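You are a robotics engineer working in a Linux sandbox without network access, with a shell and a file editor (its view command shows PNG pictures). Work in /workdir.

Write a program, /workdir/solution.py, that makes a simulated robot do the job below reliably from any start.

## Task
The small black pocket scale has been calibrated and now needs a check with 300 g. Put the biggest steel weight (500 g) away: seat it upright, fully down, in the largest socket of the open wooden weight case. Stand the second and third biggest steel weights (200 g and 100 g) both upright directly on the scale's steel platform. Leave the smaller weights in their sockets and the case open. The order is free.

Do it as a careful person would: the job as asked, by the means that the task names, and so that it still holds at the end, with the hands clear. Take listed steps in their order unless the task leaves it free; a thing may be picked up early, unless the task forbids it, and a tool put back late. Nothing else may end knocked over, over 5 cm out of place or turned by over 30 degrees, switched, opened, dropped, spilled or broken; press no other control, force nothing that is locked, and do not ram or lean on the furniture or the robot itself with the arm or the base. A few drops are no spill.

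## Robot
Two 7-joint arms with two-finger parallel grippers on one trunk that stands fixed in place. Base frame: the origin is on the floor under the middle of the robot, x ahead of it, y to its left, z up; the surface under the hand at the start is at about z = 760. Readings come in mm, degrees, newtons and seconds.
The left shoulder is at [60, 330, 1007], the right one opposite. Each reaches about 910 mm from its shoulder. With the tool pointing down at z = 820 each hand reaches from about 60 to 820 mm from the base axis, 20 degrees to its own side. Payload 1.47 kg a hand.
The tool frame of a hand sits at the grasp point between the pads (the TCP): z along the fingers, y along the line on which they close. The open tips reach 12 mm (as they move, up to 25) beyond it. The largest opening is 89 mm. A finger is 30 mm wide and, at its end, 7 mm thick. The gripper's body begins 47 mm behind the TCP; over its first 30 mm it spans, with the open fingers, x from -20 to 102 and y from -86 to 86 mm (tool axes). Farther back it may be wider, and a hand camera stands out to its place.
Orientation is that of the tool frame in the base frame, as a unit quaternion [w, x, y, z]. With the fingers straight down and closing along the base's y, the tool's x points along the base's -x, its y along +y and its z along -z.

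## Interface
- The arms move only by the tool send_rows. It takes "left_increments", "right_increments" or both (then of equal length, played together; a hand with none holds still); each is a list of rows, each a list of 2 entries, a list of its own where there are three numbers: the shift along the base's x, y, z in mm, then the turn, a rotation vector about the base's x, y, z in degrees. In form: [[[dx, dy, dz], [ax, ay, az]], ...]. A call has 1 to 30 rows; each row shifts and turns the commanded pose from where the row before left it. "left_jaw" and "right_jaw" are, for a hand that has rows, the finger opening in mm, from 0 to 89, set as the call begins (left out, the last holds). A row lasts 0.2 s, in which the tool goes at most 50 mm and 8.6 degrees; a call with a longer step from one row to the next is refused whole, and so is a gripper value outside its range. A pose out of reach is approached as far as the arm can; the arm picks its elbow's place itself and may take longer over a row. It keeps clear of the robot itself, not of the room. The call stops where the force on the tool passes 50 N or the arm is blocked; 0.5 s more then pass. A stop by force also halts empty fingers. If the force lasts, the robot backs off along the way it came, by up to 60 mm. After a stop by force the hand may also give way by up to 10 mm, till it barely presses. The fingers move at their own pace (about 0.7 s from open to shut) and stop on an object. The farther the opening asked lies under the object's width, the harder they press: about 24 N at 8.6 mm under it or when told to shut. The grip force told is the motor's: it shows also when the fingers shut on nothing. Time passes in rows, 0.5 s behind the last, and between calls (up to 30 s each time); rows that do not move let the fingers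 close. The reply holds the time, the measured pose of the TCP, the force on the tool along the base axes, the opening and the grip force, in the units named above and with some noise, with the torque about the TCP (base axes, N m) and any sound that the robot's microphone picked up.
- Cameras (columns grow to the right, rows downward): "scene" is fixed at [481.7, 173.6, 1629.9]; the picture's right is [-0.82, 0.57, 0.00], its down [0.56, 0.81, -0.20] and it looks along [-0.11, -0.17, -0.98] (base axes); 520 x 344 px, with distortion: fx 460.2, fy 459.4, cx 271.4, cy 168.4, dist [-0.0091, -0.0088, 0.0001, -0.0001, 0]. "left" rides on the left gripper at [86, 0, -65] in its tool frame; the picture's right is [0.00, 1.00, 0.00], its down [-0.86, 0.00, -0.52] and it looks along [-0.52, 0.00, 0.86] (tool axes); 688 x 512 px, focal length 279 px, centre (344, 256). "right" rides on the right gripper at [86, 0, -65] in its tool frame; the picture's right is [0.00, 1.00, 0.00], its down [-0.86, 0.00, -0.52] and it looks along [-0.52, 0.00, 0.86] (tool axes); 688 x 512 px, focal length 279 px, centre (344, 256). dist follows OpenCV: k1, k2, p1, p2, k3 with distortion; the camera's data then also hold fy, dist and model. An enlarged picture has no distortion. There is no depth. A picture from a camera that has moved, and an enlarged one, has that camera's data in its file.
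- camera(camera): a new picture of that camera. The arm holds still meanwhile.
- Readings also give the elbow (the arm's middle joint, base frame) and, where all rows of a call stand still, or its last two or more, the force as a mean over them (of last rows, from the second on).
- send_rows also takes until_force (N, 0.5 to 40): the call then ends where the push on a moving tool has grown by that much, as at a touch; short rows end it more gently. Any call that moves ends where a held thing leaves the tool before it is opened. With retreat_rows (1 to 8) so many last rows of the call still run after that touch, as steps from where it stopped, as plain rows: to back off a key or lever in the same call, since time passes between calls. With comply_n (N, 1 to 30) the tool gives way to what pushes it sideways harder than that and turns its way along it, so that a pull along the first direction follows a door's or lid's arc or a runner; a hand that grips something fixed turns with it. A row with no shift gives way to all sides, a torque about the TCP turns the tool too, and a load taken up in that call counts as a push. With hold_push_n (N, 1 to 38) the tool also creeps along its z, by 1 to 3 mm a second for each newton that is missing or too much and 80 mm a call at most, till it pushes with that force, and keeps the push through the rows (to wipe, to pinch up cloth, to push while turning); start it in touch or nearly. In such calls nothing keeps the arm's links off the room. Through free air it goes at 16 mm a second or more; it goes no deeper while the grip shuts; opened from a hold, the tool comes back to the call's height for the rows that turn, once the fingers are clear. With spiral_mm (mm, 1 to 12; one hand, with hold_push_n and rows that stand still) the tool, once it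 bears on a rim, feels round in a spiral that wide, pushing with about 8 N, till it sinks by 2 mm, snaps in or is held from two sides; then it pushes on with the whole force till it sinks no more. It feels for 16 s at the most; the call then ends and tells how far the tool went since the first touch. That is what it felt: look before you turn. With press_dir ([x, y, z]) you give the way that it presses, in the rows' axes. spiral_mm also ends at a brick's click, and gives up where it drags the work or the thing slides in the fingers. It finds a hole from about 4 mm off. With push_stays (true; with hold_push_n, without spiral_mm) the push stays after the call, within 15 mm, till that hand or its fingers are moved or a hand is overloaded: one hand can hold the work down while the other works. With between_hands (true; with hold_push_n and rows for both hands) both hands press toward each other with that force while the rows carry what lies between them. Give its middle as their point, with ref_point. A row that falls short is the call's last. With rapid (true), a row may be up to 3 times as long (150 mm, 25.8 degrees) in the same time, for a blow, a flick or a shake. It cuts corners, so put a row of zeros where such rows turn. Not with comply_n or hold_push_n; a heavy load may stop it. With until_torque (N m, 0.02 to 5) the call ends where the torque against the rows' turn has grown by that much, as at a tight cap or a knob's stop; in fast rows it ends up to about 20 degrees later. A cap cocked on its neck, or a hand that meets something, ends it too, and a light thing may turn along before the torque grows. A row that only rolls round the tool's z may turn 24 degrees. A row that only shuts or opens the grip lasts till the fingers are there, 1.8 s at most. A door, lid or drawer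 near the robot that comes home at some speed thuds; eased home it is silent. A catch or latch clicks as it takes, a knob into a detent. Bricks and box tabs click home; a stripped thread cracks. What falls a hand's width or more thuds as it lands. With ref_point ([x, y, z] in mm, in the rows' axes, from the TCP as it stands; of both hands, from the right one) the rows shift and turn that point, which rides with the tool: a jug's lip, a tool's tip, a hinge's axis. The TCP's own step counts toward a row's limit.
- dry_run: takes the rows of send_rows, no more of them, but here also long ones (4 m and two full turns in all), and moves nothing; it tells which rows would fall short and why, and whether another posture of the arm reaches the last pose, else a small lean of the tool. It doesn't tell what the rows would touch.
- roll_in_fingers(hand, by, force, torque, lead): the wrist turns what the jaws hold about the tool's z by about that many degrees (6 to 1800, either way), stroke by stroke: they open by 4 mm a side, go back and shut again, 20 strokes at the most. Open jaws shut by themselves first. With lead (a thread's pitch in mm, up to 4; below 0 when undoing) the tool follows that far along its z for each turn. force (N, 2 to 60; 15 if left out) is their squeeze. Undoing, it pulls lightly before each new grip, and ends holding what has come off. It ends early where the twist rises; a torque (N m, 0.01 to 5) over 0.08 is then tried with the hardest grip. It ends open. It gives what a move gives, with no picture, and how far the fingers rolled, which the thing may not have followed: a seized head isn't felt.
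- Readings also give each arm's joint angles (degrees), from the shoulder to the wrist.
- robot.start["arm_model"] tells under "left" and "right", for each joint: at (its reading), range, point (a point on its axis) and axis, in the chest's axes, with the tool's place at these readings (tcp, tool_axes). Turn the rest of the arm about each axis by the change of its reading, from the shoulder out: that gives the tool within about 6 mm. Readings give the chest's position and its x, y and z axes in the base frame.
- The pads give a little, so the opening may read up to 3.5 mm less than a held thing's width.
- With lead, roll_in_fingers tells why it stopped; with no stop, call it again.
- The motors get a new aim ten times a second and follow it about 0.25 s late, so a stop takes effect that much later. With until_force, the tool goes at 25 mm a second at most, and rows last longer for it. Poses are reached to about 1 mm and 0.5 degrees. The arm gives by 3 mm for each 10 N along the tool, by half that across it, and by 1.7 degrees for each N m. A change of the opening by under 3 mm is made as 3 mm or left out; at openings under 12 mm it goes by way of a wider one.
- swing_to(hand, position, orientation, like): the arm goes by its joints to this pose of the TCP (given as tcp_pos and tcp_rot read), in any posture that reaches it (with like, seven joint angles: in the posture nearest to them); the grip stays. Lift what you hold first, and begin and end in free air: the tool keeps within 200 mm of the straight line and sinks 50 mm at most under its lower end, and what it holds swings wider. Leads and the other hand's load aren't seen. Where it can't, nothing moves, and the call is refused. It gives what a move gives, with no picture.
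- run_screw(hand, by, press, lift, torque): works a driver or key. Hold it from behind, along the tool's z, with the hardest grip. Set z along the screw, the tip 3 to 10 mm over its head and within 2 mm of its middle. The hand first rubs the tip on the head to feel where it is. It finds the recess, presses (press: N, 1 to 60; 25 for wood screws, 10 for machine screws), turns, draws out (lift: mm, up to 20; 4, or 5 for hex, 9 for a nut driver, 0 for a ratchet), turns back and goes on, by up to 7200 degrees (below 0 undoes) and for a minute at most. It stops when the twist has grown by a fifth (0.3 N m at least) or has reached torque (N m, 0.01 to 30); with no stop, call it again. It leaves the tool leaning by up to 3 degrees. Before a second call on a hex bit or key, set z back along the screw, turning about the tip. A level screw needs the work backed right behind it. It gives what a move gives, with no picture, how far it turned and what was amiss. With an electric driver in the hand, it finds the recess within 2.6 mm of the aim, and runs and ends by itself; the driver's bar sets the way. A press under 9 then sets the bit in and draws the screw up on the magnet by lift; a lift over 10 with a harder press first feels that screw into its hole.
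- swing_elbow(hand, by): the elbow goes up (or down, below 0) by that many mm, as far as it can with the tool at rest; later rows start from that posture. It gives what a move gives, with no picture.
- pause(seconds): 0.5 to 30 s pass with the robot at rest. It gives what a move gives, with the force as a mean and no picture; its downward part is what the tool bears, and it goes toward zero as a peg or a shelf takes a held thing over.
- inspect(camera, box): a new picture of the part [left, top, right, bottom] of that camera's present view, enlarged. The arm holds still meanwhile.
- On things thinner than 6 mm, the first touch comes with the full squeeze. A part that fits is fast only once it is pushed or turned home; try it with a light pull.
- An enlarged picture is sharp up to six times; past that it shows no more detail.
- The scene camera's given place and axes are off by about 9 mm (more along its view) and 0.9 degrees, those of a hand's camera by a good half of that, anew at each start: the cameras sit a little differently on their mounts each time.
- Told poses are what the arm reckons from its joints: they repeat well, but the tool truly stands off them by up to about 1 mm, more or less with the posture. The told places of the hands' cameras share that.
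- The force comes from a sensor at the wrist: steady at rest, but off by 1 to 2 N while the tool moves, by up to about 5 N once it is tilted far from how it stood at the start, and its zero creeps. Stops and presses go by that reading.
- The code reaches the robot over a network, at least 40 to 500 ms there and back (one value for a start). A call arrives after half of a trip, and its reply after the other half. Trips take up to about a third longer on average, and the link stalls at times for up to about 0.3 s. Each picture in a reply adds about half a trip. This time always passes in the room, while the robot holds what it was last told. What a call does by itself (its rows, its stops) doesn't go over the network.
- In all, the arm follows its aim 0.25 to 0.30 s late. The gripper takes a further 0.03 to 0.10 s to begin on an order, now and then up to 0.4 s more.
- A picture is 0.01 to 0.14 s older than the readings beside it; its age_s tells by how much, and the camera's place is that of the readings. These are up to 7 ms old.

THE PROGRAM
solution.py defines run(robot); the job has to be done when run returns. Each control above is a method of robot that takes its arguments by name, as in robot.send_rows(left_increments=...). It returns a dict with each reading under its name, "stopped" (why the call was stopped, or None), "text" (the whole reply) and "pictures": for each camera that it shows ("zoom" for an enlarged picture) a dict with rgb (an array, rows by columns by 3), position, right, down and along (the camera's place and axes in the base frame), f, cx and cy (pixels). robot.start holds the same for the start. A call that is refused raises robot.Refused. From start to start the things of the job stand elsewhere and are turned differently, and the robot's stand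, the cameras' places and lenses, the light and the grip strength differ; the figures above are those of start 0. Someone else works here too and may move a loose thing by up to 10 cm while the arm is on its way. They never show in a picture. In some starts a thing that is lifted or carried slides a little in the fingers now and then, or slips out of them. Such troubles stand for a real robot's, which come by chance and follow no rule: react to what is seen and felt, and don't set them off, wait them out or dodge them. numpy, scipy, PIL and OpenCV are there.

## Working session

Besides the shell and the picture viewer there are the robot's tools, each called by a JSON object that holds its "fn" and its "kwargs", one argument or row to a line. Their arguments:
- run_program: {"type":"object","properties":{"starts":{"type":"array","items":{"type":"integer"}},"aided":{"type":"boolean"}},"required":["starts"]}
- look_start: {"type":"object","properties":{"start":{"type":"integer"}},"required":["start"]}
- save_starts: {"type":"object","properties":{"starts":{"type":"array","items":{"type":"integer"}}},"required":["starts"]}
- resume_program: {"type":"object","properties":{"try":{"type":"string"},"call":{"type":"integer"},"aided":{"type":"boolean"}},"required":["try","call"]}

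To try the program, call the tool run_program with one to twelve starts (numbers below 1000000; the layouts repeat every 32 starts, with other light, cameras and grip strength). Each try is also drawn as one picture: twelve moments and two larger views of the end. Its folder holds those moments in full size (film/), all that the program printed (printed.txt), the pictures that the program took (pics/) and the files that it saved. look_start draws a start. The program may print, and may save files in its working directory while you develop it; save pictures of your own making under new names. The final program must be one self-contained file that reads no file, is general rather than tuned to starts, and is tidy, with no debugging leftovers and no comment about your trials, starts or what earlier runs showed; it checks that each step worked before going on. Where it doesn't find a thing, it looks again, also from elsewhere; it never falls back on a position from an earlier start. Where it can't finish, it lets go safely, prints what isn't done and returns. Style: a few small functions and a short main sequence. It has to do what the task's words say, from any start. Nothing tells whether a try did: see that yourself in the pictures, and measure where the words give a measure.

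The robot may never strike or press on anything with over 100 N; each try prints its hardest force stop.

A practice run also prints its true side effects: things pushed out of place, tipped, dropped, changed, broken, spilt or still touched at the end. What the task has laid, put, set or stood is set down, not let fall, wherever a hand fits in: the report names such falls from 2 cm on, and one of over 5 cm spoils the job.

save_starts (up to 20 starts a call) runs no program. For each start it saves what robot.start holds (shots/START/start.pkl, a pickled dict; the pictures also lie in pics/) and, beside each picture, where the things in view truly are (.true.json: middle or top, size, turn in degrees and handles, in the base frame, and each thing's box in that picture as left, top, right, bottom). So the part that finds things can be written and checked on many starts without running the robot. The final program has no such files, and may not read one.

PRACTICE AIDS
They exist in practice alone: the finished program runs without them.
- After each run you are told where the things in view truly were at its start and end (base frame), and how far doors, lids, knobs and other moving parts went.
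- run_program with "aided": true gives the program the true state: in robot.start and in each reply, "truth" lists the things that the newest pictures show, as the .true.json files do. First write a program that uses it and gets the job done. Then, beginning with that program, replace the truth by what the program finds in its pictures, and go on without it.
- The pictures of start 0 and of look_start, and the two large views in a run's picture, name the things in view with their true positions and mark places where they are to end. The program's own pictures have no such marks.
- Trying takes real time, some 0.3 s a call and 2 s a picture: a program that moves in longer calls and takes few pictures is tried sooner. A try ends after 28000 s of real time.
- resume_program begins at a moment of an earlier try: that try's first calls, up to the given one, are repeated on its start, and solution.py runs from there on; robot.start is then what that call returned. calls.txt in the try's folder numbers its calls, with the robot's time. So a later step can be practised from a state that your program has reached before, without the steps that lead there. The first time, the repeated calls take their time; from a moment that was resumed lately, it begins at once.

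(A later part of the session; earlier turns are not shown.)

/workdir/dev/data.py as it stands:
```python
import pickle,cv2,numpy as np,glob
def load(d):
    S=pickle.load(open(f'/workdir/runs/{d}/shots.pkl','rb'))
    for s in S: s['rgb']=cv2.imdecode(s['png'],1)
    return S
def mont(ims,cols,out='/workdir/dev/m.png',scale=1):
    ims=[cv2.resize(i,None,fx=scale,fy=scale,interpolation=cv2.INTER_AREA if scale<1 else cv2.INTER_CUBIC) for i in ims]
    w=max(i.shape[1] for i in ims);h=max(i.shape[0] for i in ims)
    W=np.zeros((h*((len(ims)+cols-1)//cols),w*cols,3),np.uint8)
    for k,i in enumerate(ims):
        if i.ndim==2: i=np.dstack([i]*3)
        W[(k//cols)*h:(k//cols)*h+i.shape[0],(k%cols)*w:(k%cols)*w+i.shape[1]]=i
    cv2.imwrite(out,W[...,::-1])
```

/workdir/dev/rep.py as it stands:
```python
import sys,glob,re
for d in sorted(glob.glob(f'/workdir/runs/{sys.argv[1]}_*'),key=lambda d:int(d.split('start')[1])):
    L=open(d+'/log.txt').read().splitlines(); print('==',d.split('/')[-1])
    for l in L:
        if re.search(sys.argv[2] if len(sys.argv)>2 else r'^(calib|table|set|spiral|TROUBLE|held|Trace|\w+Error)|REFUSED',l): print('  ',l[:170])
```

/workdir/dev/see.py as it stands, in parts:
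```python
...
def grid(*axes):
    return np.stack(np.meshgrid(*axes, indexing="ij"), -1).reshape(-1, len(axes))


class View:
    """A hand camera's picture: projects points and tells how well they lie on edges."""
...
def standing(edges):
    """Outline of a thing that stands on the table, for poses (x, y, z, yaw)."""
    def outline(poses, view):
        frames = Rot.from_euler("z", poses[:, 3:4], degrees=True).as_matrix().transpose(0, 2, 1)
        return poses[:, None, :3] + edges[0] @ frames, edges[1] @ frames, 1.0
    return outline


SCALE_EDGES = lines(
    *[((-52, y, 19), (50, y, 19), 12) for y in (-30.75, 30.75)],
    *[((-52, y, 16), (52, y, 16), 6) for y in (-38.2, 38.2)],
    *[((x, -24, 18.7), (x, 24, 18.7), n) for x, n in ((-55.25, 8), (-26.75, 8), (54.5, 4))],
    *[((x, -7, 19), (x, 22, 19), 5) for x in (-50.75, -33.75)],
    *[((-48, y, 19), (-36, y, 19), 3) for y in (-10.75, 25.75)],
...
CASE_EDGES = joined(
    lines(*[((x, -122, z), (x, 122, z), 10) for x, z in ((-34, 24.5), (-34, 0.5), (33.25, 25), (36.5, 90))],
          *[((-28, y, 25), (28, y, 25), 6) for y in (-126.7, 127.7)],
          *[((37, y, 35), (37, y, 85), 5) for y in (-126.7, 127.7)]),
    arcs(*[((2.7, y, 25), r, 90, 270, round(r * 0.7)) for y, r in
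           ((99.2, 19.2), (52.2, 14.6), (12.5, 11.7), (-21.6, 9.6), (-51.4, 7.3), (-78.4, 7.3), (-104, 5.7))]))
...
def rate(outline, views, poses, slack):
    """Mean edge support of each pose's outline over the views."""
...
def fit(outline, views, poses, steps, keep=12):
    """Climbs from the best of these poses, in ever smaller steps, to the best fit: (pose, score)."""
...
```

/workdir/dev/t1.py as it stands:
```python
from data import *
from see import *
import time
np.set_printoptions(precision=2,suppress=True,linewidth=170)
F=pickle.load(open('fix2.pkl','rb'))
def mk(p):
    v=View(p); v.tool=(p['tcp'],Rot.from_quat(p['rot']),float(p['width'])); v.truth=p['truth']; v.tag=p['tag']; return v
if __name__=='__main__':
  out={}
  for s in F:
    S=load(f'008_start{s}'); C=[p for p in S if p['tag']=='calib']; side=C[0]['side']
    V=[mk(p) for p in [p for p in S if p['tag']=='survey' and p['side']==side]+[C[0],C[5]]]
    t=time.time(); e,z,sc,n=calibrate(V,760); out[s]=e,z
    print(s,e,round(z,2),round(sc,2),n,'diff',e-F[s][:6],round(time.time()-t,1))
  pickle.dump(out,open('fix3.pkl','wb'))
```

{"fn": "run_program", "kwargs": {
  "starts": [1,4,6,8,9,10,15,30],
  "aided": true
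}}

```text
start 1: the program ran to its end; ended at 69 s after 44 calls; force stops 0; side effects: none; picture: runs/012_start1/film.png
truly, at the start (base frame, mm): calibration weight middle [634.0, 44.0, 814.0], turned -90.0 degrees; five hundred gram socket top [623.0, -127.0, 766.0], turned -90.0 degrees; two hundred gram weight middle [623.0, -174.0, 790.0], turned -109.0 degrees; pocket scale platform top [634.0, 44.0, 781.0], turned -90.0 degrees; hundred gram weight middle [623.0, -214.0, 788.0], turned -98.0 degrees; tare key middle [571.0, 24.0, 780.0], slid to -0.0 (shut 0.0, open 1.0); mode key middle [578.0, 24.0, 779.0], slid to -0.0 (shut 0.0, open 1.0); pocket scale middle [620.0, 44.0, 771.0], turned -90.0 degrees; case hook middle [581.0, -209.0, 775.0], turned to 70.0 degrees (shut 0.0, open 70.0); fifty gram weight middle [623.0, -248.0, 787.0], turned -87.0 degrees; twenty gram weight middle [623.0, -277.0, 787.0], turned -76.0 degrees; weight case middle [620.0, -226.0, 773.0], turned -90.0 degrees; twenty gram weight middle [623.0, -304.0, 787.0], turned -65.0 degrees; weight case lid middle [690.0, -226.0, 820.0], turned to 92.0 degrees (shut 0.0, open 92.0); ten gram weight middle [623.0, -330.0, 787.0], turned -54.0 degrees; weighing dish middle [755.0, 325.0, 771.0], turned -90.0 degrees
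truly, at the end (base frame, mm): calibration weight middle [623.0, -127.0, 799.0], turned -85.0 degrees; five hundred gram socket top [623.0, -127.0, 766.0], turned -90.0 degrees; two hundred gram weight middle [623.0, -174.0, 790.0], turned -109.0 degrees; pocket scale platform top [634.0, 44.0, 781.0], turned -90.0 degrees; hundred gram weight middle [623.0, -214.0, 788.0], turned -98.0 degrees; case hook middle [581.0, -209.0, 775.0], turned to 70.0 degrees (shut 0.0, open 70.0); fifty gram weight middle [623.0, -248.0, 787.0], turned -87.0 degrees; twenty gram weight middle [623.0, -277.0, 787.0], turned -76.0 degrees; weight case middle [620.0, -226.0, 773.0], turned -90.0 degrees; twenty gram weight middle [623.0, -304.0, 787.0], turned -65.0 degrees; weight case lid middle [690.0, -226.0, 820.0], turned to 92.0 degrees (shut 0.0, open 92.0); ten gram weight middle [623.0, -330.0, 787.0], turned -54.0 degrees; tester slider middle [744.0, -287.0, 777.0], slid to 0.0 (shut 0.0, open 20.0); battery tester middle [766.0, -320.0, 770.0], turned -90.0 degrees; tare key middle [571.0, 24.0, 780.0], slid to -0.0 (shut 0.0, open 1.0); mode key middle [578.0, 24.0, 780.0], slid to -0.0 (shut 0.0, open 1.0)
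truly, parts that move: tare key slides from 0 (shut) to 1 (open) mm: -0 at the start, -0 to -0 on the way, -0 at the end; mode key slides from 0 (shut) to 1 (open) mm: -0 at the start, -0 to -0 on the way, -0 at the end; case hook turns from 0 (shut) to 70 (open) degrees: 70 at the start, 70 to 70 on the way, 70 at the end; weight case lid turns from 0 (shut) to 92 (open) degrees: 92 at the start, 92 to 92 on the way, 92 at the end; tester slider slides from 0 (shut) to 20 (open) mm: 0 at the start, 0 to 0 on the way, 0 at the end; power key slides from 0 (shut) to 1 (open) mm: -0 at the start, -0 to -0 on the way, -0 at the end; right work table drawer slides from 0 (shut) to 661 (open) mm: 0 at the start, 0 to 0 on the way, 0 at the end

start 4: the program ran to its end; ended at 132 s after 68 calls; force stops 0; side effects: none; picture: runs/012_start4/film.png
truly, at the start (base frame, mm): calibration weight middle [534.0, 248.0, 814.0], turned -90.0 degrees; five hundred gram socket top [523.0, 77.0, 766.0], turned -90.0 degrees; two hundred gram weight middle [523.0, 30.0, 790.0], turned -109.0 degrees; pocket scale platform top [534.0, 248.0, 781.0], turned -90.0 degrees; hundred gram weight middle [523.0, -10.0, 788.0], turned -98.0 degrees; weight case lid middle [591.0, -22.0, 820.0], turned to 92.0 degrees (shut 0.0, open 92.0); fifty gram weight middle [523.0, -44.0, 787.0], turned -87.0 degrees; twenty gram weight middle [523.0, -73.0, 787.0], turned -76.0 degrees; twenty gram weight middle [523.0, -100.0, 787.0], turned -65.0 degrees; tare key middle [471.0, 228.0, 779.0], slid to -0.0 (shut 0.0, open 1.0); mode key middle [478.0, 228.0, 779.0], slid to -0.0 (shut 0.0, open 1.0); power key middle [484.0, 228.0, 779.0], slid to -0.0 (shut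 0.0, open 1.0); case hook middle [481.0, -5.0, 775.0], turned to 70.0 degrees (shut 0.0, open 70.0); pocket scale middle [520.0, 248.0, 771.0], turned -90.0 degrees; weight case middle [520.0, -22.0, 773.0], turned -90.0 degrees; ten gram weight middle [523.0, -126.0, 787.0], turned -54.0 degrees
truly, at the end (base frame, mm): calibration weight middle [523.0, 77.0, 799.0], turned -90.0 degrees; five hundred gram socket top [523.0, 77.0, 766.0], turned -90.0 degrees; two hundred gram weight middle [551.0, 248.0, 806.0], turned -109.0 degrees; pocket scale platform top [534.0, 248.0, 781.0], turned -90.0 degrees; hundred gram weight middle [518.0, 248.0, 801.0], turned -98.0 degrees; power key middle [484.0, 228.0, 779.0], slid to -0.0 (shut 0.0, open 1.0); mode key middle [478.0, 228.0, 779.0], slid to -0.0 (shut 0.0, open 1.0); tare key middle [471.0, 228.0, 779.0], slid to -0.0 (shut 0.0, open 1.0); pocket scale middle [520.0, 248.0, 771.0], turned -90.0 degrees; weighing dish middle [655.0, 325.0, 771.0], turned -90.0 degrees; case hook middle [481.0, -5.0, 775.0], turned to 70.0 degrees (shut 0.0, open 70.0); weight case lid middle [591.0, -22.0, 820.0], turned to 92.0 degrees (shut 0.0, open 92.0); weight case middle [520.0, -22.0, 773.0], turned -90.0 degrees; small weighing dish middle [750.0, 325.0, 768.0], turned -90.0 degrees; fifty gram weight middle [523.0, -44.0, 787.0], turned -87.0 degrees; twenty gram weight middle [523.0, -73.0, 787.0], turned -76.0 degrees
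truly, parts that move: weight case lid turns from 0 (shut) to 92 (open) degrees: 92 at the start, 92 to 92 on the way, 92 at the end; tare key slides from 0 (shut) to 1 (open) mm: -0 at the start, -0 to -0 on the way, -0 at the end; mode key slides from 0 (shut) to 1 (open) mm: -0 at the start, -0 to -0 on the way, -0 at the end; power key slides from 0 (shut) to 1 (open) mm: -0 at the start, -0 to -0 on the way, -0 at the end; case hook turns from 0 (shut) to 70 (open) degrees: 70 at the start, 70 to 70 on the way, 70 at the end

start 6: the program ran to its end; ended at 121 s after 68 calls; force stops 0; side effects: none; picture: runs/012_start6/film.png
truly, at the start (base frame, mm): calibration weight middle [634.0, -12.0, 814.0], turned -90.0 degrees; five hundred gram socket top [623.0, -183.0, 766.0], turned -90.0 degrees; two hundred gram weight middle [623.0, -230.0, 790.0], turned -109.0 degrees; pocket scale platform top [634.0, -12.0, 781.0], turned -90.0 degrees; hundred gram weight middle [623.0, -270.0, 788.0], turned -98.0 degrees; power key middle [584.0, -32.0, 779.0], slid to -0.0 (shut 0.0, open 1.0); mode key middle [578.0, -32.0, 779.0], slid to -0.0 (shut 0.0, open 1.0); tare key middle [571.0, -32.0, 779.0], slid to -0.0 (shut 0.0, open 1.0); pocket scale middle [620.0, -12.0, 771.0], turned -90.0 degrees; case hook middle [581.0, -265.0, 775.0], turned to 70.0 degrees (shut 0.0, open 70.0); fifty gram weight middle [623.0, -304.0, 787.0], turned -87.0 degrees; twenty gram weight middle [623.0, -333.0, 787.0], turned -76.0 degrees; weight case middle [620.0, -282.0, 773.0], turned -90.0 degrees; twenty gram weight middle [623.0, -360.0, 787.0], turned -65.0 degrees; weighing dish middle [755.0, 325.0, 771.0], turned -90.0 degrees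; ten gram weight middle [623.0, -386.0, 787.0], turned -54.0 degrees
truly, at the end (base frame, mm): calibration weight middle [624.0, -183.0, 799.0], turned -90.0 degrees; five hundred gram socket top [623.0, -183.0, 766.0], turned -90.0 degrees; two hundred gram weight middle [652.0, -12.0, 806.0], turned -108.0 degrees; pocket scale platform top [634.0, -12.0, 781.0], turned -90.0 degrees; hundred gram weight middle [615.0, -13.0, 801.0], turned -97.0 degrees; power key middle [584.0, -32.0, 779.0], slid to -0.0 (shut 0.0, open 1.0); mode key middle [578.0, -32.0, 779.0], slid to -0.0 (shut 0.0, open 1.0); tare key middle [571.0, -32.0, 779.0], slid to -0.0 (shut 0.0, open 1.0); pocket scale middle [620.0, -12.0, 771.0], turned -90.0 degrees; case hook middle [581.0, -265.0, 775.0], turned to 70.0 degrees (shut 0.0, open 70.0); weight case lid middle [690.0, -282.0, 820.0], turned to 92.0 degrees (shut 0.0, open 92.0); weight case middle [620.0, -282.0, 773.0], turned -90.0 degrees; fifty gram weight middle [623.0, -304.0, 787.0], turned -87.0 degrees; woven mat middle [880.0, 30.0, 761.0], its own corners [[715.0, 260.0, 761.0], [715.0, -200.0, 761.0], [1045.0, -200.0, 761.0], [1045.0, 260.0, 761.0]], 100% lying open; tester slider middle [744.0, -287.0, 777.0], slid to 0.0 (shut 0.0, open 20.0); twenty gram weight middle [623.0, -333.0, 787.0], turned -76.0 degrees
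truly, parts that move: power key slides from 0 (shut) to 1 (open) mm: -0 at the start, -0 to -0 on the way, -0 at the end; mode key slides from 0 (shut) to 1 (open) mm: -0 at the start, -0 to -0 on the way, -0 at the end; tare key slides from 0 (shut) to 1 (open) mm: -0 at the start, -0 to -0 on the way, -0 at the end; case hook turns from 0 (shut) to 70 (open) degrees: 70 at the start, 70 to 70 on the way, 70 at the end; weight case lid turns from 0 (shut) to 92 (open) degrees: 92 at the start, 92 to 92 on the way, 92 at the end; tester slider slides from 0 (shut) to 20 (open) mm: 0 at the start, 0 to 0 on the way, 0 at the end; right work table drawer slides from 0 (shut) to 661 (open) mm: 0 at the start, 0 to 0 on the way, 0 at the end

start 8: the program ran to its end; ended at 31 s after 12 calls; force stops 0; side effects: none; picture: runs/012_start8/film.png
truly, at the start (base frame, mm): calibration weight middle [584.0, 92.0, 814.0], turned -90.0 degrees; five hundred gram socket top [573.0, -79.0, 766.0], turned -90.0 degrees; two hundred gram weight middle [573.0, -126.0, 790.0], turned -109.0 degrees; pocket scale platform top [584.0, 92.0, 781.0], turned -90.0 degrees; hundred gram weight middle [573.0, -165.0, 788.0], turned -98.0 degrees; case hook middle [531.0, -161.0, 775.0], turned to 70.0 degrees (shut 0.0, open 70.0); fifty gram weight middle [573.0, -199.0, 787.0], turned -87.0 degrees; tare key middle [521.0, 72.0, 779.0], slid to -0.0 (shut 0.0, open 1.0); twenty gram weight middle [573.0, -229.0, 787.0], turned -76.0 degrees; weight case middle [570.0, -178.0, 773.0], turned -90.0 degrees; weight case lid middle [641.0, -178.0, 820.0], turned to 92.0 degrees (shut 0.0, open 92.0); twenty gram weight middle [573.0, -256.0, 787.0],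 turned -65.0 degrees; ten gram weight middle [573.0, -282.0, 787.0], turned -54.0 degrees; pocket scale middle [570.0, 92.0, 771.0], turned -90.0 degrees
truly, at the end (base frame, mm): calibration weight middle [584.0, 92.0, 814.0], turned -90.0 degrees; five hundred gram socket top [573.0, -79.0, 766.0], turned -90.0 degrees; two hundred gram weight middle [573.0, -126.0, 790.0], turned -109.0 degrees; pocket scale platform top [584.0, 92.0, 781.0], turned -90.0 degrees; hundred gram weight middle [573.0, -165.0, 788.0], turned -98.0 degrees; woven mat middle [830.0, 80.0, 761.0], its own corners [[665.0, 310.0, 761.0], [665.0, -150.0, 761.0], [995.0, -150.0, 761.0], [995.0, 310.0, 761.0]], 100% lying open; pocket scale middle [570.0, 92.0, 771.0], turned -90.0 degrees; scale cover middle [935.0, 216.0, 766.0], turned -6.0 degrees; tare key middle [521.0, 72.0, 779.0], slid to -0.0 (shut 0.0, open 1.0); weighing dish middle [705.0, 375.0, 771.0], turned -90.0 degrees; small weighing dish middle [800.0, 375.0, 768.0], turned -90.0 degrees; weight case lid middle [641.0, -178.0, 820.0], turned to 92.0 degrees (shut 0.0, open 92.0); coin middle [1066.0, 200.0, 765.0], turned 50.0 degrees; coin middle [1064.0, 230.0, 765.0], turned -20.0 degrees; coin tray middle [1080.0, 200.0, 766.0], turned -87.0 degrees; coin middle [1096.0, 198.0, 765.0], turned -100.0 degrees
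truly, parts that move: case hook turns from 0 (shut) to 70 (open) degrees: 70 at the start, 70 to 70 on the way, 70 at the end; tare key slides from 0 (shut) to 1 (open) mm: -0 at the start, -0 to -0 on the way, -0 at the end; weight case lid turns from 0 (shut) to 92 (open) degrees: 92 at the start, 92 to 92 on the way, 92 at the end; mode key slides from 0 (shut) to 1 (open) mm: -0 at the start, -0 to -0 on the way, -0 at the end; power key slides from 0 (shut) to 1 (open) mm: -0 at the start, -0 to -0 on the way, -0 at the end; tester slider slides from 0 (shut) to 20 (open) mm: 0 at the start, 0 to 0 on the way, 0 at the end
CRASH

start 9: the program ran to its end; ended at 111 s after 46 calls; force stops 0; side effects: none; picture: runs/012_start9/film.png
truly, at the start (base frame, mm): calibration weight middle [684.0, 69.0, 814.0], turned -90.0 degrees; five hundred gram socket top [673.0, -102.0, 766.0], turned -90.0 degrees; two hundred gram weight middle [673.0, -149.0, 790.0], turned -109.0 degrees; pocket scale platform top [684.0, 69.0, 781.0], turned -90.0 degrees; hundred gram weight middle [673.0, -189.0, 788.0], turned -98.0 degrees; tare key middle [621.0, 49.0, 779.0], slid to -0.0 (shut 0.0, open 1.0); mode key middle [628.0, 49.0, 779.0], slid to -0.0 (shut 0.0, open 1.0); power key middle [634.0, 49.0, 779.0], slid to -0.0 (shut 0.0, open 1.0); pocket scale middle [670.0, 69.0, 771.0], turned -90.0 degrees; case hook middle [631.0, -184.0, 775.0], turned to 70.0 degrees (shut 0.0, open 70.0)
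truly, at the end (base frame, mm): calibration weight middle [667.0, -87.0, 805.0], turned -32.0 degrees; five hundred gram socket top [665.0, -104.0, 766.0], turned -89.0 degrees; two hundred gram weight middle [665.0, -151.0, 790.0], turned -108.0 degrees; pocket scale platform top [684.0, 69.0, 781.0], turned -90.0 degrees; hundred gram weight middle [665.0, -190.0, 788.0], turned -97.0 degrees; case hook middle [624.0, -186.0, 775.0], turned to 70.0 degrees (shut 0.0, open 70.0); fifty gram weight middle [666.0, -224.0, 787.0], turned -86.0 degrees; weight case middle [663.0, -203.0, 773.0], turned -89.0 degrees; weight case lid middle [733.0, -202.0, 820.0], turned to 92.0 degrees (shut 0.0, open 92.0); twenty gram weight middle [666.0, -254.0, 787.0], turned -75.0 degrees; twenty gram weight middle [667.0, -281.0, 787.0], turned -65.0 degrees; ten gram weight middle [667.0, -307.0, 787.0], turned -53.0 degrees; tester slider middle [794.0, -237.0, 777.0], slid to 0.0 (shut 0.0, open 20.0); tare key middle [621.0, 49.0, 780.0], slid to -0.0 (shut 0.0, open 1.0); mode key middle [628.0, 49.0, 780.0], slid to -0.0 (shut 0.0, open 1.0); power key middle [634.0, 49.0, 780.0], slid to -0.0 (shut 0.0, open 1.0)
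truly, parts that move: tare key slides from 0 (shut) to 1 (open) mm: -0 at the start, -0 to -0 on the way, -0 at the end; mode key slides from 0 (shut) to 1 (open) mm: -0 at the start, -0 to -0 on the way, -0 at the end; power key slides from 0 (shut) to 1 (open) mm: -0 at the start, -0 to -0 on the way, -0 at the end; case hook turns from 0 (shut) to 70 (open) degrees: 70 at the start, 70 to 70 on the way, 70 at the end; weight case lid turns from 0 (shut) to 92 (open) degrees: 92 at the start, 92 to 92 on the way, 92 at the end; tester slider slides from 0 (shut) to 20 (open) mm: 0 at the start, 0 to 0 on the way, 0 at the end

start 10: the program ran to its end; ended at 84 s after 49 calls; force stops 0; side effects: none; picture: runs/012_start10/film.png
truly, at the start (base frame, mm): calibration weight middle [584.0, 245.0, 814.0], turned -90.0 degrees; five hundred gram socket top [573.0, 74.0, 766.0], turned -90.0 degrees; two hundred gram weight middle [573.0, 27.0, 790.0], turned -109.0 degrees; pocket scale platform top [584.0, 245.0, 781.0], turned -90.0 degrees; hundred gram weight middle [573.0, -12.0, 788.0], turned -98.0 degrees; weight case lid middle [641.0, -25.0, 820.0], turned to 92.0 degrees (shut 0.0, open 92.0); case hook middle [531.0, -8.0, 775.0], turned to 70.0 degrees (shut 0.0, open 70.0); fifty gram weight middle [573.0, -46.0, 787.0], turned -87.0 degrees; twenty gram weight middle [573.0, -76.0, 787.0], turned -76.0 degrees; twenty gram weight middle [573.0, -103.0, 787.0], turned -65.0 degrees; weight case middle [570.0, -25.0, 773.0], turned -90.0 degrees; ten gram weight middle [573.0, -129.0, 787.0], turned -54.0 degrees; tare key middle [521.0, 225.0, 779.0], slid to -0.0 (shut 0.0, open 1.0); mode key middle [528.0, 225.0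, 779.0], slid to -0.0 (shut 0.0, open 1.0); power key middle [534.0, 225.0, 779.0], slid to -0.0 (shut 0.0, open 1.0); tester slider middle [695.0, -187.0, 777.0], slid to 0.0 (shut 0.0, open 20.0)
truly, at the end (base frame, mm): calibration weight middle [573.0, 74.0, 799.0], turned -90.0 degrees; five hundred gram socket top [573.0, 74.0, 766.0], turned -90.0 degrees; two hundred gram weight middle [552.0, 149.0, 784.0], turned -114.0 degrees; pocket scale platform top [584.0, 245.0, 781.0], turned -90.0 degrees; hundred gram weight middle [573.0, -12.0, 788.0], turned -98.0 degrees; case hook middle [531.0, -8.0, 775.0], turned to 70.0 degrees (shut 0.0, open 70.0); tare key middle [521.0, 225.0, 780.0], slid to -0.0 (shut 0.0, open 1.0); mode key middle [528.0, 225.0, 780.0], slid to -0.0 (shut 0.0, open 1.0); power key middle [534.0, 225.0, 780.0], slid to -0.0 (shut 0.0, open 1.0); weight case middle [570.0, -25.0, 773.0], turned -90.0 degrees; fifty gram weight middle [573.0, -46.0, 787.0], turned -87.0 degrees; weight case lid middle [641.0, -25.0, 820.0], turned to 92.0 degrees (shut 0.0, open 92.0); pocket scale middle [570.0, 245.0, 771.0], turned -90.0 degrees; twenty gram weight middle [573.0, -76.0, 787.0], turned -76.0 degrees; twenty gram weight middle [573.0, -103.0, 787.0], turned -65.0 degrees; ten gram weight middle [573.0, -129.0, 787.0], turned -54.0 degrees
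truly, parts that move: weight case lid turns from 0 (shut) to 92 (open) degrees: 92 at the start, 92 to 92 on the way, 92 at the end; case hook turns from 0 (shut) to 70 (open) degrees: 70 at the start, 70 to 70 on the way, 70 at the end; tare key slides from 0 (shut) to 1 (open) mm: -0 at the start, -0 to -0 on the way, -0 at the end; mode key slides from 0 (shut) to 1 (open) mm: -0 at the start, -0 to -0 on the way, -0 at the end; power key slides from 0 (shut) to 1 (open) mm: -0 at the start, -0 to -0 on the way, -0 at the end; tester slider slides from 0 (shut) to 20 (open) mm: 0 at the start, 0 to 0 on the way, 0 at the end

start 15: the program ran to its end; ended at 75 s after 44 calls; force stops 0; side effects: none; picture: runs/012_start15/film.png
truly, at the start (base frame, mm): calibration weight middle [417.0, 150.0, 814.0], turned -90.0 degrees; five hundred gram socket top [406.0, -21.0, 766.0], turned -90.0 degrees; two hundred gram weight middle [406.0, -68.0, 790.0], turned -109.0 degrees; pocket scale platform top [417.0, 150.0, 781.0], turned -90.0 degrees; hundred gram weight middle [406.0, -107.0, 788.0], turned -98.0 degrees; weight case lid middle [474.0, -120.0, 820.0], turned to 92.0 degrees (shut 0.0, open 92.0); fifty gram weight middle [406.0, -142.0, 787.0], turned -87.0 degrees; twenty gram weight middle [406.0, -171.0, 787.0], turned -76.0 degrees; twenty gram weight middle [406.0, -198.0, 787.0], turned -65.0 degrees; ten gram weight middle [406.0, -224.0, 787.0], turned -54.0 degrees; weight case middle [403.0, -120.0, 773.0], turned -90.0 degrees; case hook middle [364.0, -103.0, 775.0], turned to 70.0 degrees (shut 0.0, open 70.0); power key middle [367.0, 130.0, 780.0], slid to -0.0 (shut 0.0, open 1.0); mode key middle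 [361.0, 130.0, 779.0], slid to -0.0 (shut 0.0, open 1.0); tare key middle [354.0, 130.0, 779.0], slid to -0.0 (shut 0.0, open 1.0); pocket scale middle [403.0, 150.0, 771.0], turned -90.0 degrees
truly, at the end (base frame, mm): calibration weight middle [407.0, -22.0, 799.0], turned -85.0 degrees; five hundred gram socket top [406.0, -21.0, 766.0], turned -90.0 degrees; two hundred gram weight middle [406.0, -68.0, 790.0], turned -109.0 degrees; pocket scale platform top [417.0, 150.0, 781.0], turned -90.0 degrees; hundred gram weight middle [406.0, -107.0, 788.0], turned -98.0 degrees; case hook middle [364.0, -103.0, 775.0], turned to 70.0 degrees (shut 0.0, open 70.0); fifty gram weight middle [406.0, -142.0, 787.0], turned -87.0 degrees; twenty gram weight middle [406.0, -171.0, 787.0], turned -76.0 degrees; weight case middle [403.0, -120.0, 773.0], turned -90.0 degrees; twenty gram weight middle [406.0, -198.0, 787.0], turned -65.0 degrees; weight case lid middle [474.0, -120.0, 820.0], turned to 92.0 degrees (shut 0.0, open 92.0); ten gram weight middle [406.0, -224.0, 787.0], turned -54.0 degrees; tare key middle [354.0, 130.0, 780.0], slid to -0.0 (shut 0.0, open 1.0); mode key middle [361.0, 130.0, 780.0], slid to -0.0 (shut 0.0, open 1.0); power key middle [367.0, 130.0, 780.0], slid to -0.0 (shut 0.0, open 1.0); pocket scale middle [403.0, 150.0, 771.0], turned -90.0 degrees
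truly, parts that move: weight case lid turns from 0 (shut) to 92 (open) degrees: 92 at the start, 92 to 92 on the way, 92 at the end; case hook turns from 0 (shut) to 70 (open) degrees: 70 at the start, 70 to 70 on the way, 70 at the end; power key slides from 0 (shut) to 1 (open) mm: -0 at the start, -0 to -0 on the way, -0 at the end; mode key slides from 0 (shut) to 1 (open) mm: -0 at the start, -0 to -0 on the way, -0 at the end; tare key slides from 0 (shut) to 1 (open) mm: -0 at the start, -0 to -0 on the way, -0 at the end

start 30: the program ran to its end; ended at 68 s after 46 calls; force stops 0; side effects: none; picture: runs/012_start30/film.png
truly, at the start (base frame, mm): calibration weight middle [534.0, 139.0, 814.0], turned -90.0 degrees; five hundred gram socket top [523.0, -32.0, 766.0], turned -90.0 degrees; two hundred gram weight middle [523.0, -79.0, 790.0], turned -109.0 degrees; pocket scale platform top [534.0, 139.0, 781.0], turned -90.0 degrees; hundred gram weight middle [523.0, -119.0, 788.0], turned -98.0 degrees; tare key middle [471.0, 119.0, 779.0], slid to -0.0 (shut 0.0, open 1.0); mode key middle [478.0, 119.0, 780.0], slid to -0.0 (shut 0.0, open 1.0); power key middle [484.0, 119.0, 780.0], slid to -0.0 (shut 0.0, open 1.0); pocket scale middle [520.0, 139.0, 771.0], turned -90.0 degrees; case hook middle [481.0, -114.0, 775.0], turned to 70.0 degrees (shut 0.0, open 70.0); fifty gram weight middle [523.0, -153.0, 787.0], turned -87.0 degrees; weight case lid middle [590.0, -131.0, 820.0], turned to 92.0 degrees (shut 0.0, open 92.0); twenty gram weight middle [523.0, -182.0, 787.0], turned -76.0 degrees; weight case middle [520.0, -131.0, 773.0], turned -90.0 degrees; twenty gram weight middle [523.0, -209.0, 787.0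], turned -65.0 degrees; ten gram weight middle [523.0, -235.0, 787.0], turned -54.0 degrees
truly, at the end (base frame, mm): calibration weight middle [524.0, -32.0, 799.0], turned -90.0 degrees; five hundred gram socket top [523.0, -32.0, 766.0], turned -90.0 degrees; two hundred gram weight middle [523.0, -80.0, 790.0], turned -108.0 degrees; pocket scale platform top [534.0, 139.0, 781.0], turned -90.0 degrees; hundred gram weight middle [523.0, -119.0, 788.0], turned -98.0 degrees; fifty gram weight middle [523.0, -153.0, 787.0], turned -87.0 degrees; case hook middle [481.0, -114.0, 775.0], turned to 70.0 degrees (shut 0.0, open 70.0); twenty gram weight middle [523.0, -182.0, 787.0], turned -76.0 degrees; weight case middle [520.0, -131.0, 773.0], turned -90.0 degrees; twenty gram weight middle [523.0, -209.0, 787.0], turned -65.0 degrees; weight case lid middle [591.0, -131.0, 820.0], turned to 92.0 degrees (shut 0.0, open 92.0); ten gram weight middle [523.0, -235.0, 787.0], turned -54.0 degrees; tester slider middle [644.0, -187.0, 777.0], slid to 0.0 (shut 0.0, open 20.0); battery tester middle [666.0, -220.0, 770.0], turned -90.0 degrees; tare key middle [471.0, 119.0, 780.0], slid to -0.0 (shut 0.0, open 1.0); mode key middle [478.0, 119.0, 780.0], slid to -0.0 (shut 0.0, open 1.0)
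truly, parts that move: tare key slides from 0 (shut) to 1 (open) mm: -0 at the start, -0 to -0 on the way, -0 at the end; mode key slides from 0 (shut) to 1 (open) mm: -0 at the start, -0 to -0 on the way, -0 at the end; power key slides from 0 (shut) to 1 (open) mm: -0 at the start, -0 to -0 on the way, -0 at the end; case hook turns from 0 (shut) to 70 (open) degrees: 70 at the start, 70 to 70 on the way, 70 at the end; weight case lid turns from 0 (shut) to 92 (open) degrees: 92 at the start, 92 to 92 on the way, 92 at the end; tester slider slides from 0 (shut) to 20 (open) mm: 0 at the start, 0 to 0 on the way, 0 at the end
```

```bash
cd /workdir/dev; python rep.py 012
```

```text
== 012_start1
   calib right 15 [-1.12  4.81 -0.83 -0.53  0.19  0.22] 759.3 1.52 [221, 194, 212]
   table [619.2   43.75 759.45  -0.08] 1.22
   held 500 g [ 621.86 -127.36  825.43   -0.45   -0.15] [ 0.13 -0.06 -4.58] 0.87 plain [-0.41 -0.1   0.  ] 0.39
   set True [ 0.28 -0.18 -0.08]
   TROUBLE fingers met something
== 012_start4
   calib left 15 [-2.93 -3.4  -0.7   0.45 -0.49  0.33] 759.6 1.62 [256, 253, 204]
   table [520.65 247.99 759.74  -0.15] 1.41
   held 500 g [522.7   76.75 830.62  -0.5   -0.22] [-0.67 -0.15  0.42] 0.76 plain [-0.25 -0.13  0.  ] 0.73
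   set True [ 0.29 -0.25  0.42]
   held 200 g [553.58 248.58 822.14   0.33  -0.54] [ 1.7   0.61 -0.26] 0.99 plain [1.44 0.57 0.  ] 0.96
   set True [ 0.21  1.1  -0.26]
   held 100 g [513.4  247.57 818.65   0.11   0.16] [-2.71 -0.3   1.67] 0.88 plain [ 0.14 -0.22  0.  ] 0.78
   set True [0.68 0.23 1.37]
== 012_start6
   calib right 15 [-1.27  5.37 -8.69  0.02  0.24 -0.34] 759.05 1.76 [211, 176, 183]
   table [619.67 -12.68 759.58  -0.14] 1.39
   held 500 g [ 621.59 -185.27  831.45   -0.53    0.32] [-1.07 -0.03  1.12] 0.89 plain [0.27 0.07 0.  ] 0.83
   set True [ 1.01 -0.54  1.02]
   held 200 g [654.51 -11.12 820.85  -0.42  -0.16] [ 2.42  0.23 -0.29] 0.97 plain [1.86 0.15 0.  ] 0.95
   set True [ 1.06 -0.09 -0.19]
   held 100 g [615.99 -11.67 816.68  -3.76  -1.76] [1.44 1.04 0.96] 0.95 plain [2.54 0.96 0.  ] 0.66
   set True [ 0.02 -0.64  1.41]
== 012_start8
   calib left 30 [ 1.45 -0.71  4.14 -0.38  0.68  0.11] 759.75 0.9 [290, 335, 356]
   Traceback (most recent call last):
== 012_start9
   calib right 20 [ 0.64 -0.41  1.83 -0.01  0.4  -0.09] 759.03 1.47 [170, 153, 161]
   table [670.74  68.96 760.19  -0.03] 1.35
   held 500 g [ 674.62 -101.7   829.96    0.32   -0.27] [ 1.57 -0.73 -0.29] 0.78 plain [ 1.08 -0.75  0.  ] 0.75
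   set True [-0.92  0.32 18.81]
   spiral [-0.22  5.12 17.81]
   held 500 g [669.16 -99.61 825.78   0.19  -1.49] [-1.09 -0.15 -1.68] 0.64 plain [ 0.78 -0.25  0.  ] 0.39
   set True [-0.05  1.13 16.14]
   spiral [0.45 6.03 8.74]
   held 500 g [ 668.45 -105.24  825.1    -2.83    1.6 ] [-4.    0.13  1.04] 0.54 plain [ 2.16 -0.71  0.  ] 0.45
   held 500 g [ 663.03 -109.07  825.51   -1.31   -0.49] [-4.32 -1.2   0.96] 0.53 plain [ 1.09 -0.41  0.  ] 0.45
   held 500 g [ 669.21 -106.66  817.86   -1.31    0.87] [ 0.06 -0.39 -5.39] 0.5 plain [2.78 0.   0.  ] 0.4
   TROUBLE does not go down
== 012_start10
   calib left 15 [ 2.24  0.01 -2.38 -0.35 -0.16  0.23] 759.27 1.71 [253, 242, 210]
   table [570.1  245.01 759.85  -0.15] 1.43
   held 500 g [573.32  74.26 830.57   0.08  -0.45] [ 0.9   0.8  -0.14] 0.82 plain [0.7  0.71 0.  ] 0.78
   set True [ 0.96  0.69 -0.44]
   TROUBLE stopped in row 8 (left hand): the held thing left the tool; the commanded pose is now the measured one
== 012_start15
   calib left 15 [-5.69  2.98  4.25 -0.25  0.24  0.37] 759.39 1.46 [108, 133, 77]
   table [402.94 149.56 760.86  -0.34] 1.25
   held 500 g [405.94 -21.56 826.99  -1.54  -0.61] [-0.8  -0.22 -3.93] 0.79 plain [-1.89  1.56  0.  ] 0.34
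   set True [ 1.06 -0.35 -0.22]
   TROUBLE fingers met something
== 012_start30
   calib left 15 [ 3.62  3.08 -2.77 -0.14 -0.23  0.51] 759.67 1.51 [239, 234, 199]
   table [520.81 139.27 760.8   -0.06] 1.42
   held 500 g [525.31 -31.51 832.19  -0.11  -0.49] [ 0.3  -0.34 -0.47] 0.86 plain [-0.46 -0.51  0.  ] 0.75
   held 500 g [524.05 -31.7  832.57  -0.41  -0.54] [ 0.73 -0.63 -0.39] 0.9 plain [-0.17 -0.81  0.  ] 0.78
   set True [ 1.77 -0.08 -0.49]
   TROUBLE fingers met something
```

```bash
cd /workdir/runs; for s in 1 15 30; do echo == $s; grep -B9 TROUBLE 012_start$s/log.txt | grep -v look | cut -c1-150; done; echo == 8; grep -v TRUE 012_start8/log.txt | grep -v '^  File\|^    [a-z^_]' | cut -c1-170; echo == 9; sed -n '/^rim/,$p' 012_start9/log.txt | grep -v '^right_' | head -32 | cut -c1-230
```

```text
== 1
     57.7 send_ r [587.1, -174.3, 924.8] F [-0.3, 1.1, -0.3] w 70.4 {'right_jaw': 70.0}  
find case [ 619.33 -226.23  759.45    0.25] 0.69
seen 200 g [ 621.04 -174.    789.81    0.      0.  ] [-0.57  0.01  0.  ] 0.63
     59.6 send_ r [617.8, -174.1, 851.5] F [-0.5, 0.7, 0.0] w 30.4 {'right_jaw': 30.0}  
seen 200 g [ 620.23 -174.16  789.81    0.      0.  ] [-1.38 -0.15  0.  ] 0.84
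     60.8 send_ r [615.8, -173.8, 843.8] F [-0.4, 0.8, -0.2] w 30.4   
     62.4 send_ r [616.3, -174.4, 833.6] F [-1.0, 0.4, 0.6] w 30.4 {'until_force': 4} stopped in row 2 (right hand): the force on the tool changed by 
TROUBLE fingers met something
== 15
     61.6 send_ l [370.5, -68.6, 925.7] F [-0.1, 0.1, 1.0] w 70.5 {'left_jaw': 70.0}  
find case [ 402.35 -120.63  760.86   -0.07] 0.66
seen 200 g [404.43 -68.48 791.22   0.     0.  ] [-0.47 -0.04  0.  ] 0.64
     64.0 send_ l [400.7, -68.0, 851.8] F [-0.2, 0.0, 0.5] w 30.5 {'left_jaw': 30.0}  
seen 200 g [403.93 -68.5  791.22   0.     0.  ] [-0.97 -0.06  0.  ] 0.81
     65.5 send_ l [400.2, -68.8, 845.8] F [-0.4, -0.2, 0.8] w 30.5   
     67.1 send_ l [399.7, -69.5, 834.1] F [-0.7, -0.3, 1.5] w 30.5 {'until_force': 4} stopped in row 2 (left hand): the force on the tool changed by a
TROUBLE fingers met something
== 30
     58.3 send_ l [488.0, -78.1, 925.3] F [0.4, 0.4, -0.3] w 70.4 {'left_jaw': 70.0}  
find case [ 520.12 -131.32  760.8    -0.03] 0.88
seen 200 g [522.23 -79.8  791.16   0.     0.  ] [-0.41 -0.68  0.  ] 0.73
     60.1 send_ l [518.2, -79.6, 852.9] F [-0.3, -0.2, 0.5] w 30.4 {'left_jaw': 30.0}  
seen 200 g [521.48 -79.73 791.16   0.     0.  ] [-1.16 -0.6   0.  ] 0.81
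     61.1 send_ l [516.8, -79.6, 845.6] F [0.2, 0.0, -0.1] w 30.4   
     62.7 send_ l [517.4, -80.0, 834.2] F [0.3, -0.4, 0.8] w 30.4 {'until_force': 4} stopped in row 2 (left hand): the force on the tool changed by as
TROUBLE fingers met something
== 8
      1.3 send_ l [399.9, 229.8, 1099.4] F [-0.2, 0.0, 0.1] w 88.7 {'left_jaw': 89.0}  
   look 0
      2.9 send_ r [399.7, -229.8, 1099.9] F [0.2, 0.2, 0.2] w 88.7 {'right_jaw': 89.0}  
   look 1
find scale [ 912.07  197.64  760.   -100.02] 0.9
find case [ 572.24 -180.9   760.     -0.39] 0.86
     20.8 send_ r [300.9, -449.4, 1100.1] F [-0.1, -0.3, 0.1] w 88.7   
     23.1 send_ l [592.5, 129.6, 1074.0] F [0.0, -0.3, -0.2] w 88.7   
   look 2
     25.1 send_ l [643.0, -10.3, 1024.3] F [0.2, 0.3, 0.2] w 88.7   
   look 3
     26.9 send_ l [662.2, 68.5, 944.5] F [0.1, -0.3, 0.3] w 88.7   
   look 4
calib left 30 [ 1.45 -0.71  4.14 -0.38  0.68  0.11] 759.75 0.9 [290, 335, 356]
find case [ 688.31 -184.25  759.75 -178.99] 0.21
     31.1 send_ l [753.1, 118.7, 936.7] F [0.4, 0.1, 0.2] w 69.9 {'left_jaw': 70.0}  
Traceback (most recent call last):
<run_path>.Trouble: the arm fell short

== 9
rim [-0.02 -0.14] 1.35
held 500 g [ 674.62 -101.7   829.96    0.32   -0.27] [ 1.57 -0.73 -0.29] 0.78 plain [ 1.08 -0.75  0.  ] 0.75
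     53.1 send_ r [665.9, -101.7, 857.3] F [-0.1, -0.5, -4.0] w 38.1   
      TRUE calibration weight [ 671. -102.  830.] -90.0 0
     55.0 send_ r [665.5, -101.6, 846.1] F [-0.1, -0.9, -2.3] w 38.1 {'until_force': 7.988363636363636} stopped in row 3 (right hand): the force on the tool changed by as much as  
      TRUE calibration weight [ 670. -101.  819.] -90.0 5
set True [-0.92  0.32 18.81]
     72.4 send_ r [666.2, -96.8, 845.1] F [2.0, -3.7, 2.8] w 37.7 {'hold_push_n': 8, 'spiral_mm': 4, 'press_dir': [0, 0, -1]}  clock: 72.4
left_tcp_pos: [300.0, 449.7, 1099.9]
left_tcp_rot: [0.0, 0.001, 1.0, 0.002]
left_wrist_force: [-0.5, 0.1, 0.3]
left_mean force: [-0.33, -0.08, 0.19]
left_wrist_torque: [-0.01, -0.07, 0.0]
left_grip_width: 88.7
left_finger_force: 0.1
left_joint angles: [44.4, -60.0, -35.3, 126.6, -31.5, 1
      TRUE calibration weight [670. -97. 818.] -91.0 15
      TRUE five hundred gram socket [670. -98. 766.] -90.0 None
      TRUE two hundred gram weight [ 670. -145.  790.] -109.0 0
      TRUE hundred gram weight [ 670. -185.  788.] -98.0 0
      TRUE case hook [ 629. -180.  775.] None None
      TRUE weight case lid [ 738. -197.  820.] None None
      TRUE weight case [ 667. -197.  773.] -90.0 0
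      TRUE fifty gram weight [ 671. -219.  787.] -87.0 0
spiral [-0.22  5.12 17.81]
     73.6 send_ r [665.1, -99.7, 855.2] F [0.1, -0.6, -3.5] w 37.7   
      TRUE calibration weight [ 668. -100.  828.] -90.0 15
   look 9
find case [ 667.89 -197.37  760.19    0.33] 0.66
rim [-0.03 -0.52] 1.21
held 500 g [669.16 -99.61 825.78   0.19  -1.49] [-1.09 -0.15 -1.68] 0.64 plain [ 0.78 -0.25  0.  ] 0.39
     75.8 send_ r [664.4, -97.2, 853.7] F [-0.1, -0.9, -3.8] w 37.7   
```

```bash
cd /workdir/dev; cat > m2.py <<'E'
from data import *
A=load('012_start8'); B=load('012_start9')
mont([A[0]['rgb'],A[1]['rgb'],cv2.resize(B[8]['rgb'][150:406,172:516],None,fx=2,fy=2),cv2.resize(B[9]['rgb'][150:406,172:516],None,fx=2,fy=2)],2)
print(B[8]['truth']['calibration weight']['c'],B[8]['truth']['five hundred gram socket']['c'],B[8]['tcp'])
E
python m2.py
```

```text
[ 673. -102.  831.] [ 673. -102.  766.] [ 667.9 -101.2  858. ]
```

View /workdir/dev/m.png

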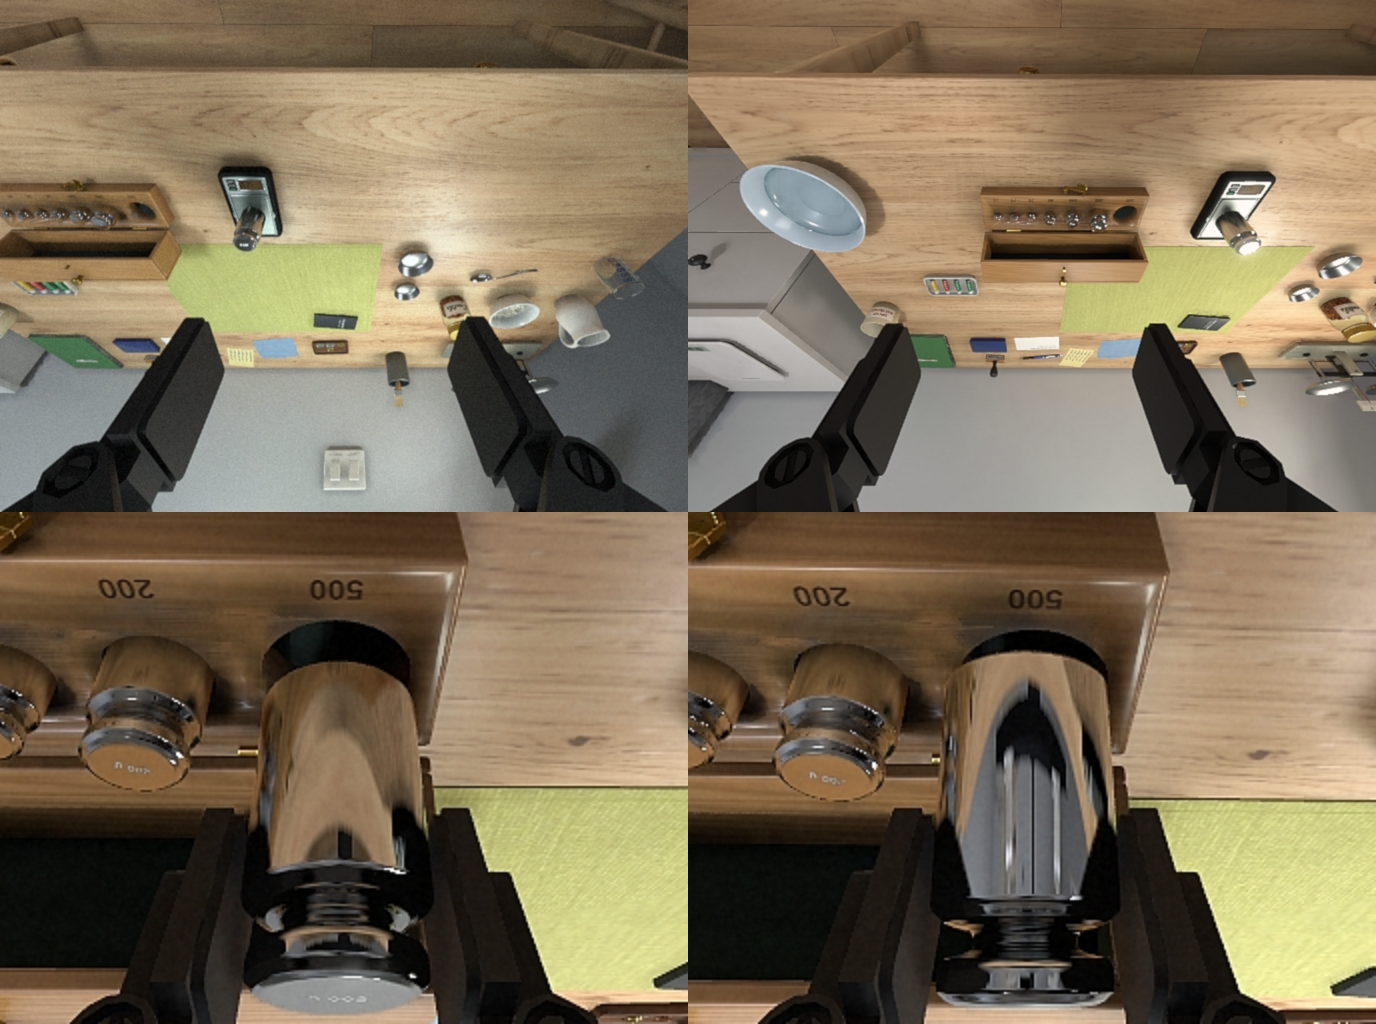

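```bash
cd /workdir/dev; cat > t10.py <<'E'
from t1 import *
import glob
scale,case=standing(SCALE_EDGES),standing(CASE_EDGES)
A=load('012_start8')
offs=np.arange(-450,451,7.0); G=grid(550+offs,offs,[760],np.arange(-180,180,9))
for p in A[:2]:
    v=mk(p); print('true',fit(scale,[v],[570,92,760,0],(6,6,0,3)))
    r=rate(scale,[v],G,3.6); o=np.argsort(-r); near=np.hypot(G[o,0]-570,G[o,1]-92)<20
    print(G[o[:3]],r[o[:3]],'rank of true',np.argmax(near),r[o][np.argmax(near)],G[o][np.argmax(near)])
    print(fit(scale,[v],G,(6,6,0,6),40))
E
python t10.py
```

```text
true (array([564.76,  83.8 , 760.  ,  -0.28]), np.float64(0.9086873359279707))
[[905. 208. 760. -99.]
 [905. 208. 760.  81.]
 [905. 201. 760. -99.]] [0.43 0.39 0.38] rank of true 6 0.3234901575371623 [562.  82. 760.   0.]
(array([906.26, 205.91, 760.  , -98.41]), np.float64(0.8829176165745594))
true (array([572.72,  87.76, 760.  ,  -0.9 ]), np.float64(1.0382016831543297))
[[912. 194. 760. -99.]
 [912. 194. 760.  81.]
 [912. 201. 760. -99.]] [0.42 0.39 0.38] rank of true 5 0.3404226430808194 [576.  89. 760.   0.]
(array([ 912.07,  197.64,  760.  , -100.02]), np.float64(0.9042431754816789))
```

```bash
cd /workdir/dev; cat > t11.py <<'E'
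from t1 import *
import see,glob,sys
scale,case=standing(SCALE_EDGES),standing(CASE_EDGES)
offs=np.arange(-450,451,7.0); G=grid(550+offs[20:-20],offs,[760],np.arange(-180,180,9))
raw=View.support
def peaks(o,v,n=8):
    r=rate(o,[v],G,3.6); P=G[np.argsort(-r)[:3000]]; out=[]
    while len(out)<n and len(P):
        near=(np.hypot(*(P[:,:2]-P[0,:2]).T)<25)&(abs((P[:,3]-P[0,3]+180)%360-180)<30)
        out.append(fit(o,[v],P[near][:6],(6,6,0,6))); P=P[~near]
    return out
runs=sorted(glob.glob('../runs/008_*')+glob.glob('../runs/012_*'))
seen=set()
for d in runs:
    s=d.split('start')[1]
    if s in seen: continue
    seen.add(s)
    S=load(d.split('/')[-1]); T=S[1]['truth']
    ts=T['pocket scale platform']['c'][:2]-[14,0]; tc=ts-[0,270]
    line=f'{s:>3} '
    for p in S[:2]:
        v=View(p)
        for o,t in ((scale,ts),(case,tc)):
            View.support=raw; pk=peaks(o,v)
            for cap in (9,1.2):
                View.support=lambda self,a,b,c: np.minimum(raw(self,a,b,c),cap)
                sc=[(np.hypot(*(q[:2]-t)),abs(q[3]),rate(o,[v],q[None],0)[0]) for q,_ in pk]
                tr=max([x for dd,a,x in sc if dd<30 and a<10]+[0]); fa=max([x for dd,a,x in sc if dd>60]+[0]); fl=max([x for dd,a,x in sc if dd<60 and a>90]+[0])
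                line+=f'{tr:.2f}/{fa:.2f} '
            line+='| '
    print(line,flush=True)
E
python t11.py
```

```text
  1 0.83/0.56 0.77/0.55 | 0.82/0.39 0.78/0.38 | 0.92/0.47 0.81/0.47 | 0.72/0.50 0.68/0.49 | 
 15 1.27/0.87 1.06/0.75 | 0.39/0.34 0.37/0.34 | 0.71/0.52 0.54/0.52 | 0.61/0.43 0.56/0.38 | 
 16 1.15/0.63 0.95/0.60 | 0.99/0.43 0.90/0.40 | 0.93/0.66 0.77/0.63 | 1.04/0.51 0.87/0.47 | 
  2 0.87/0.57 0.78/0.54 | 0.85/0.38 0.81/0.37 | 1.02/0.53 0.87/0.48 | 0.77/0.55 0.71/0.51 | 
 23 1.19/0.60 1.06/0.55 | 0.94/0.44 0.86/0.42 | 1.01/0.59 0.84/0.50 | 0.84/0.49 0.78/0.45 | 
 29 1.13/0.57 0.99/0.53 | 0.82/0.52 0.75/0.46 | 0.00/0.59 0.00/0.54 | 0.63/0.46 0.53/0.41 | 
  3 1.15/0.65 0.86/0.61 | 0.44/0.39 0.38/0.37 | 1.11/0.52 0.86/0.48 | 0.68/0.40 0.59/0.34 | 
 30 1.27/0.92 1.01/0.69 | 0.91/0.41 0.82/0.38 | 1.17/0.91 0.95/0.77 | 0.81/0.38 0.72/0.35 | 
  5 1.01/0.59 0.85/0.56 | 0.75/0.48 0.69/0.44 | 1.18/0.56 0.96/0.52 | 0.94/0.60 0.80/0.56 | 
  7 1.24/0.53 1.06/0.52 | 0.91/0.51 0.78/0.48 | 0.00/0.60 0.00/0.59 | 0.62/0.43 0.59/0.41 | 
 10 1.32/0.57 1.08/0.54 | 0.83/0.43 0.76/0.42 | 0.95/0.58 0.81/0.55 | 0.93/0.60 0.81/0.56 | 
  4 1.33/0.60 1.01/0.54 | 0.86/0.38 0.78/0.33 | 0.00/0.87 0.00/0.76 | 0.67/0.40 0.63/0.39 | 
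  6 1.10/0.64 0.89/0.58 | 0.85/0.55 0.73/0.46 | 1.05/0.60 0.89/0.52 | 0.74/0.61 0.66/0.56 | 
  8 0.91/0.59 0.79/0.58 | 0.71/0.44 0.68/0.42 | 1.04/0.53 0.88/0.51 | 0.86/0.54 0.77/0.53 | 
  9 1.11/0.64 0.91/0.61 | 1.05/0.42 0.94/0.38 | 1.08/0.63 0.85/0.54 | 1.10/0.49 0.92/0.45 | 
```

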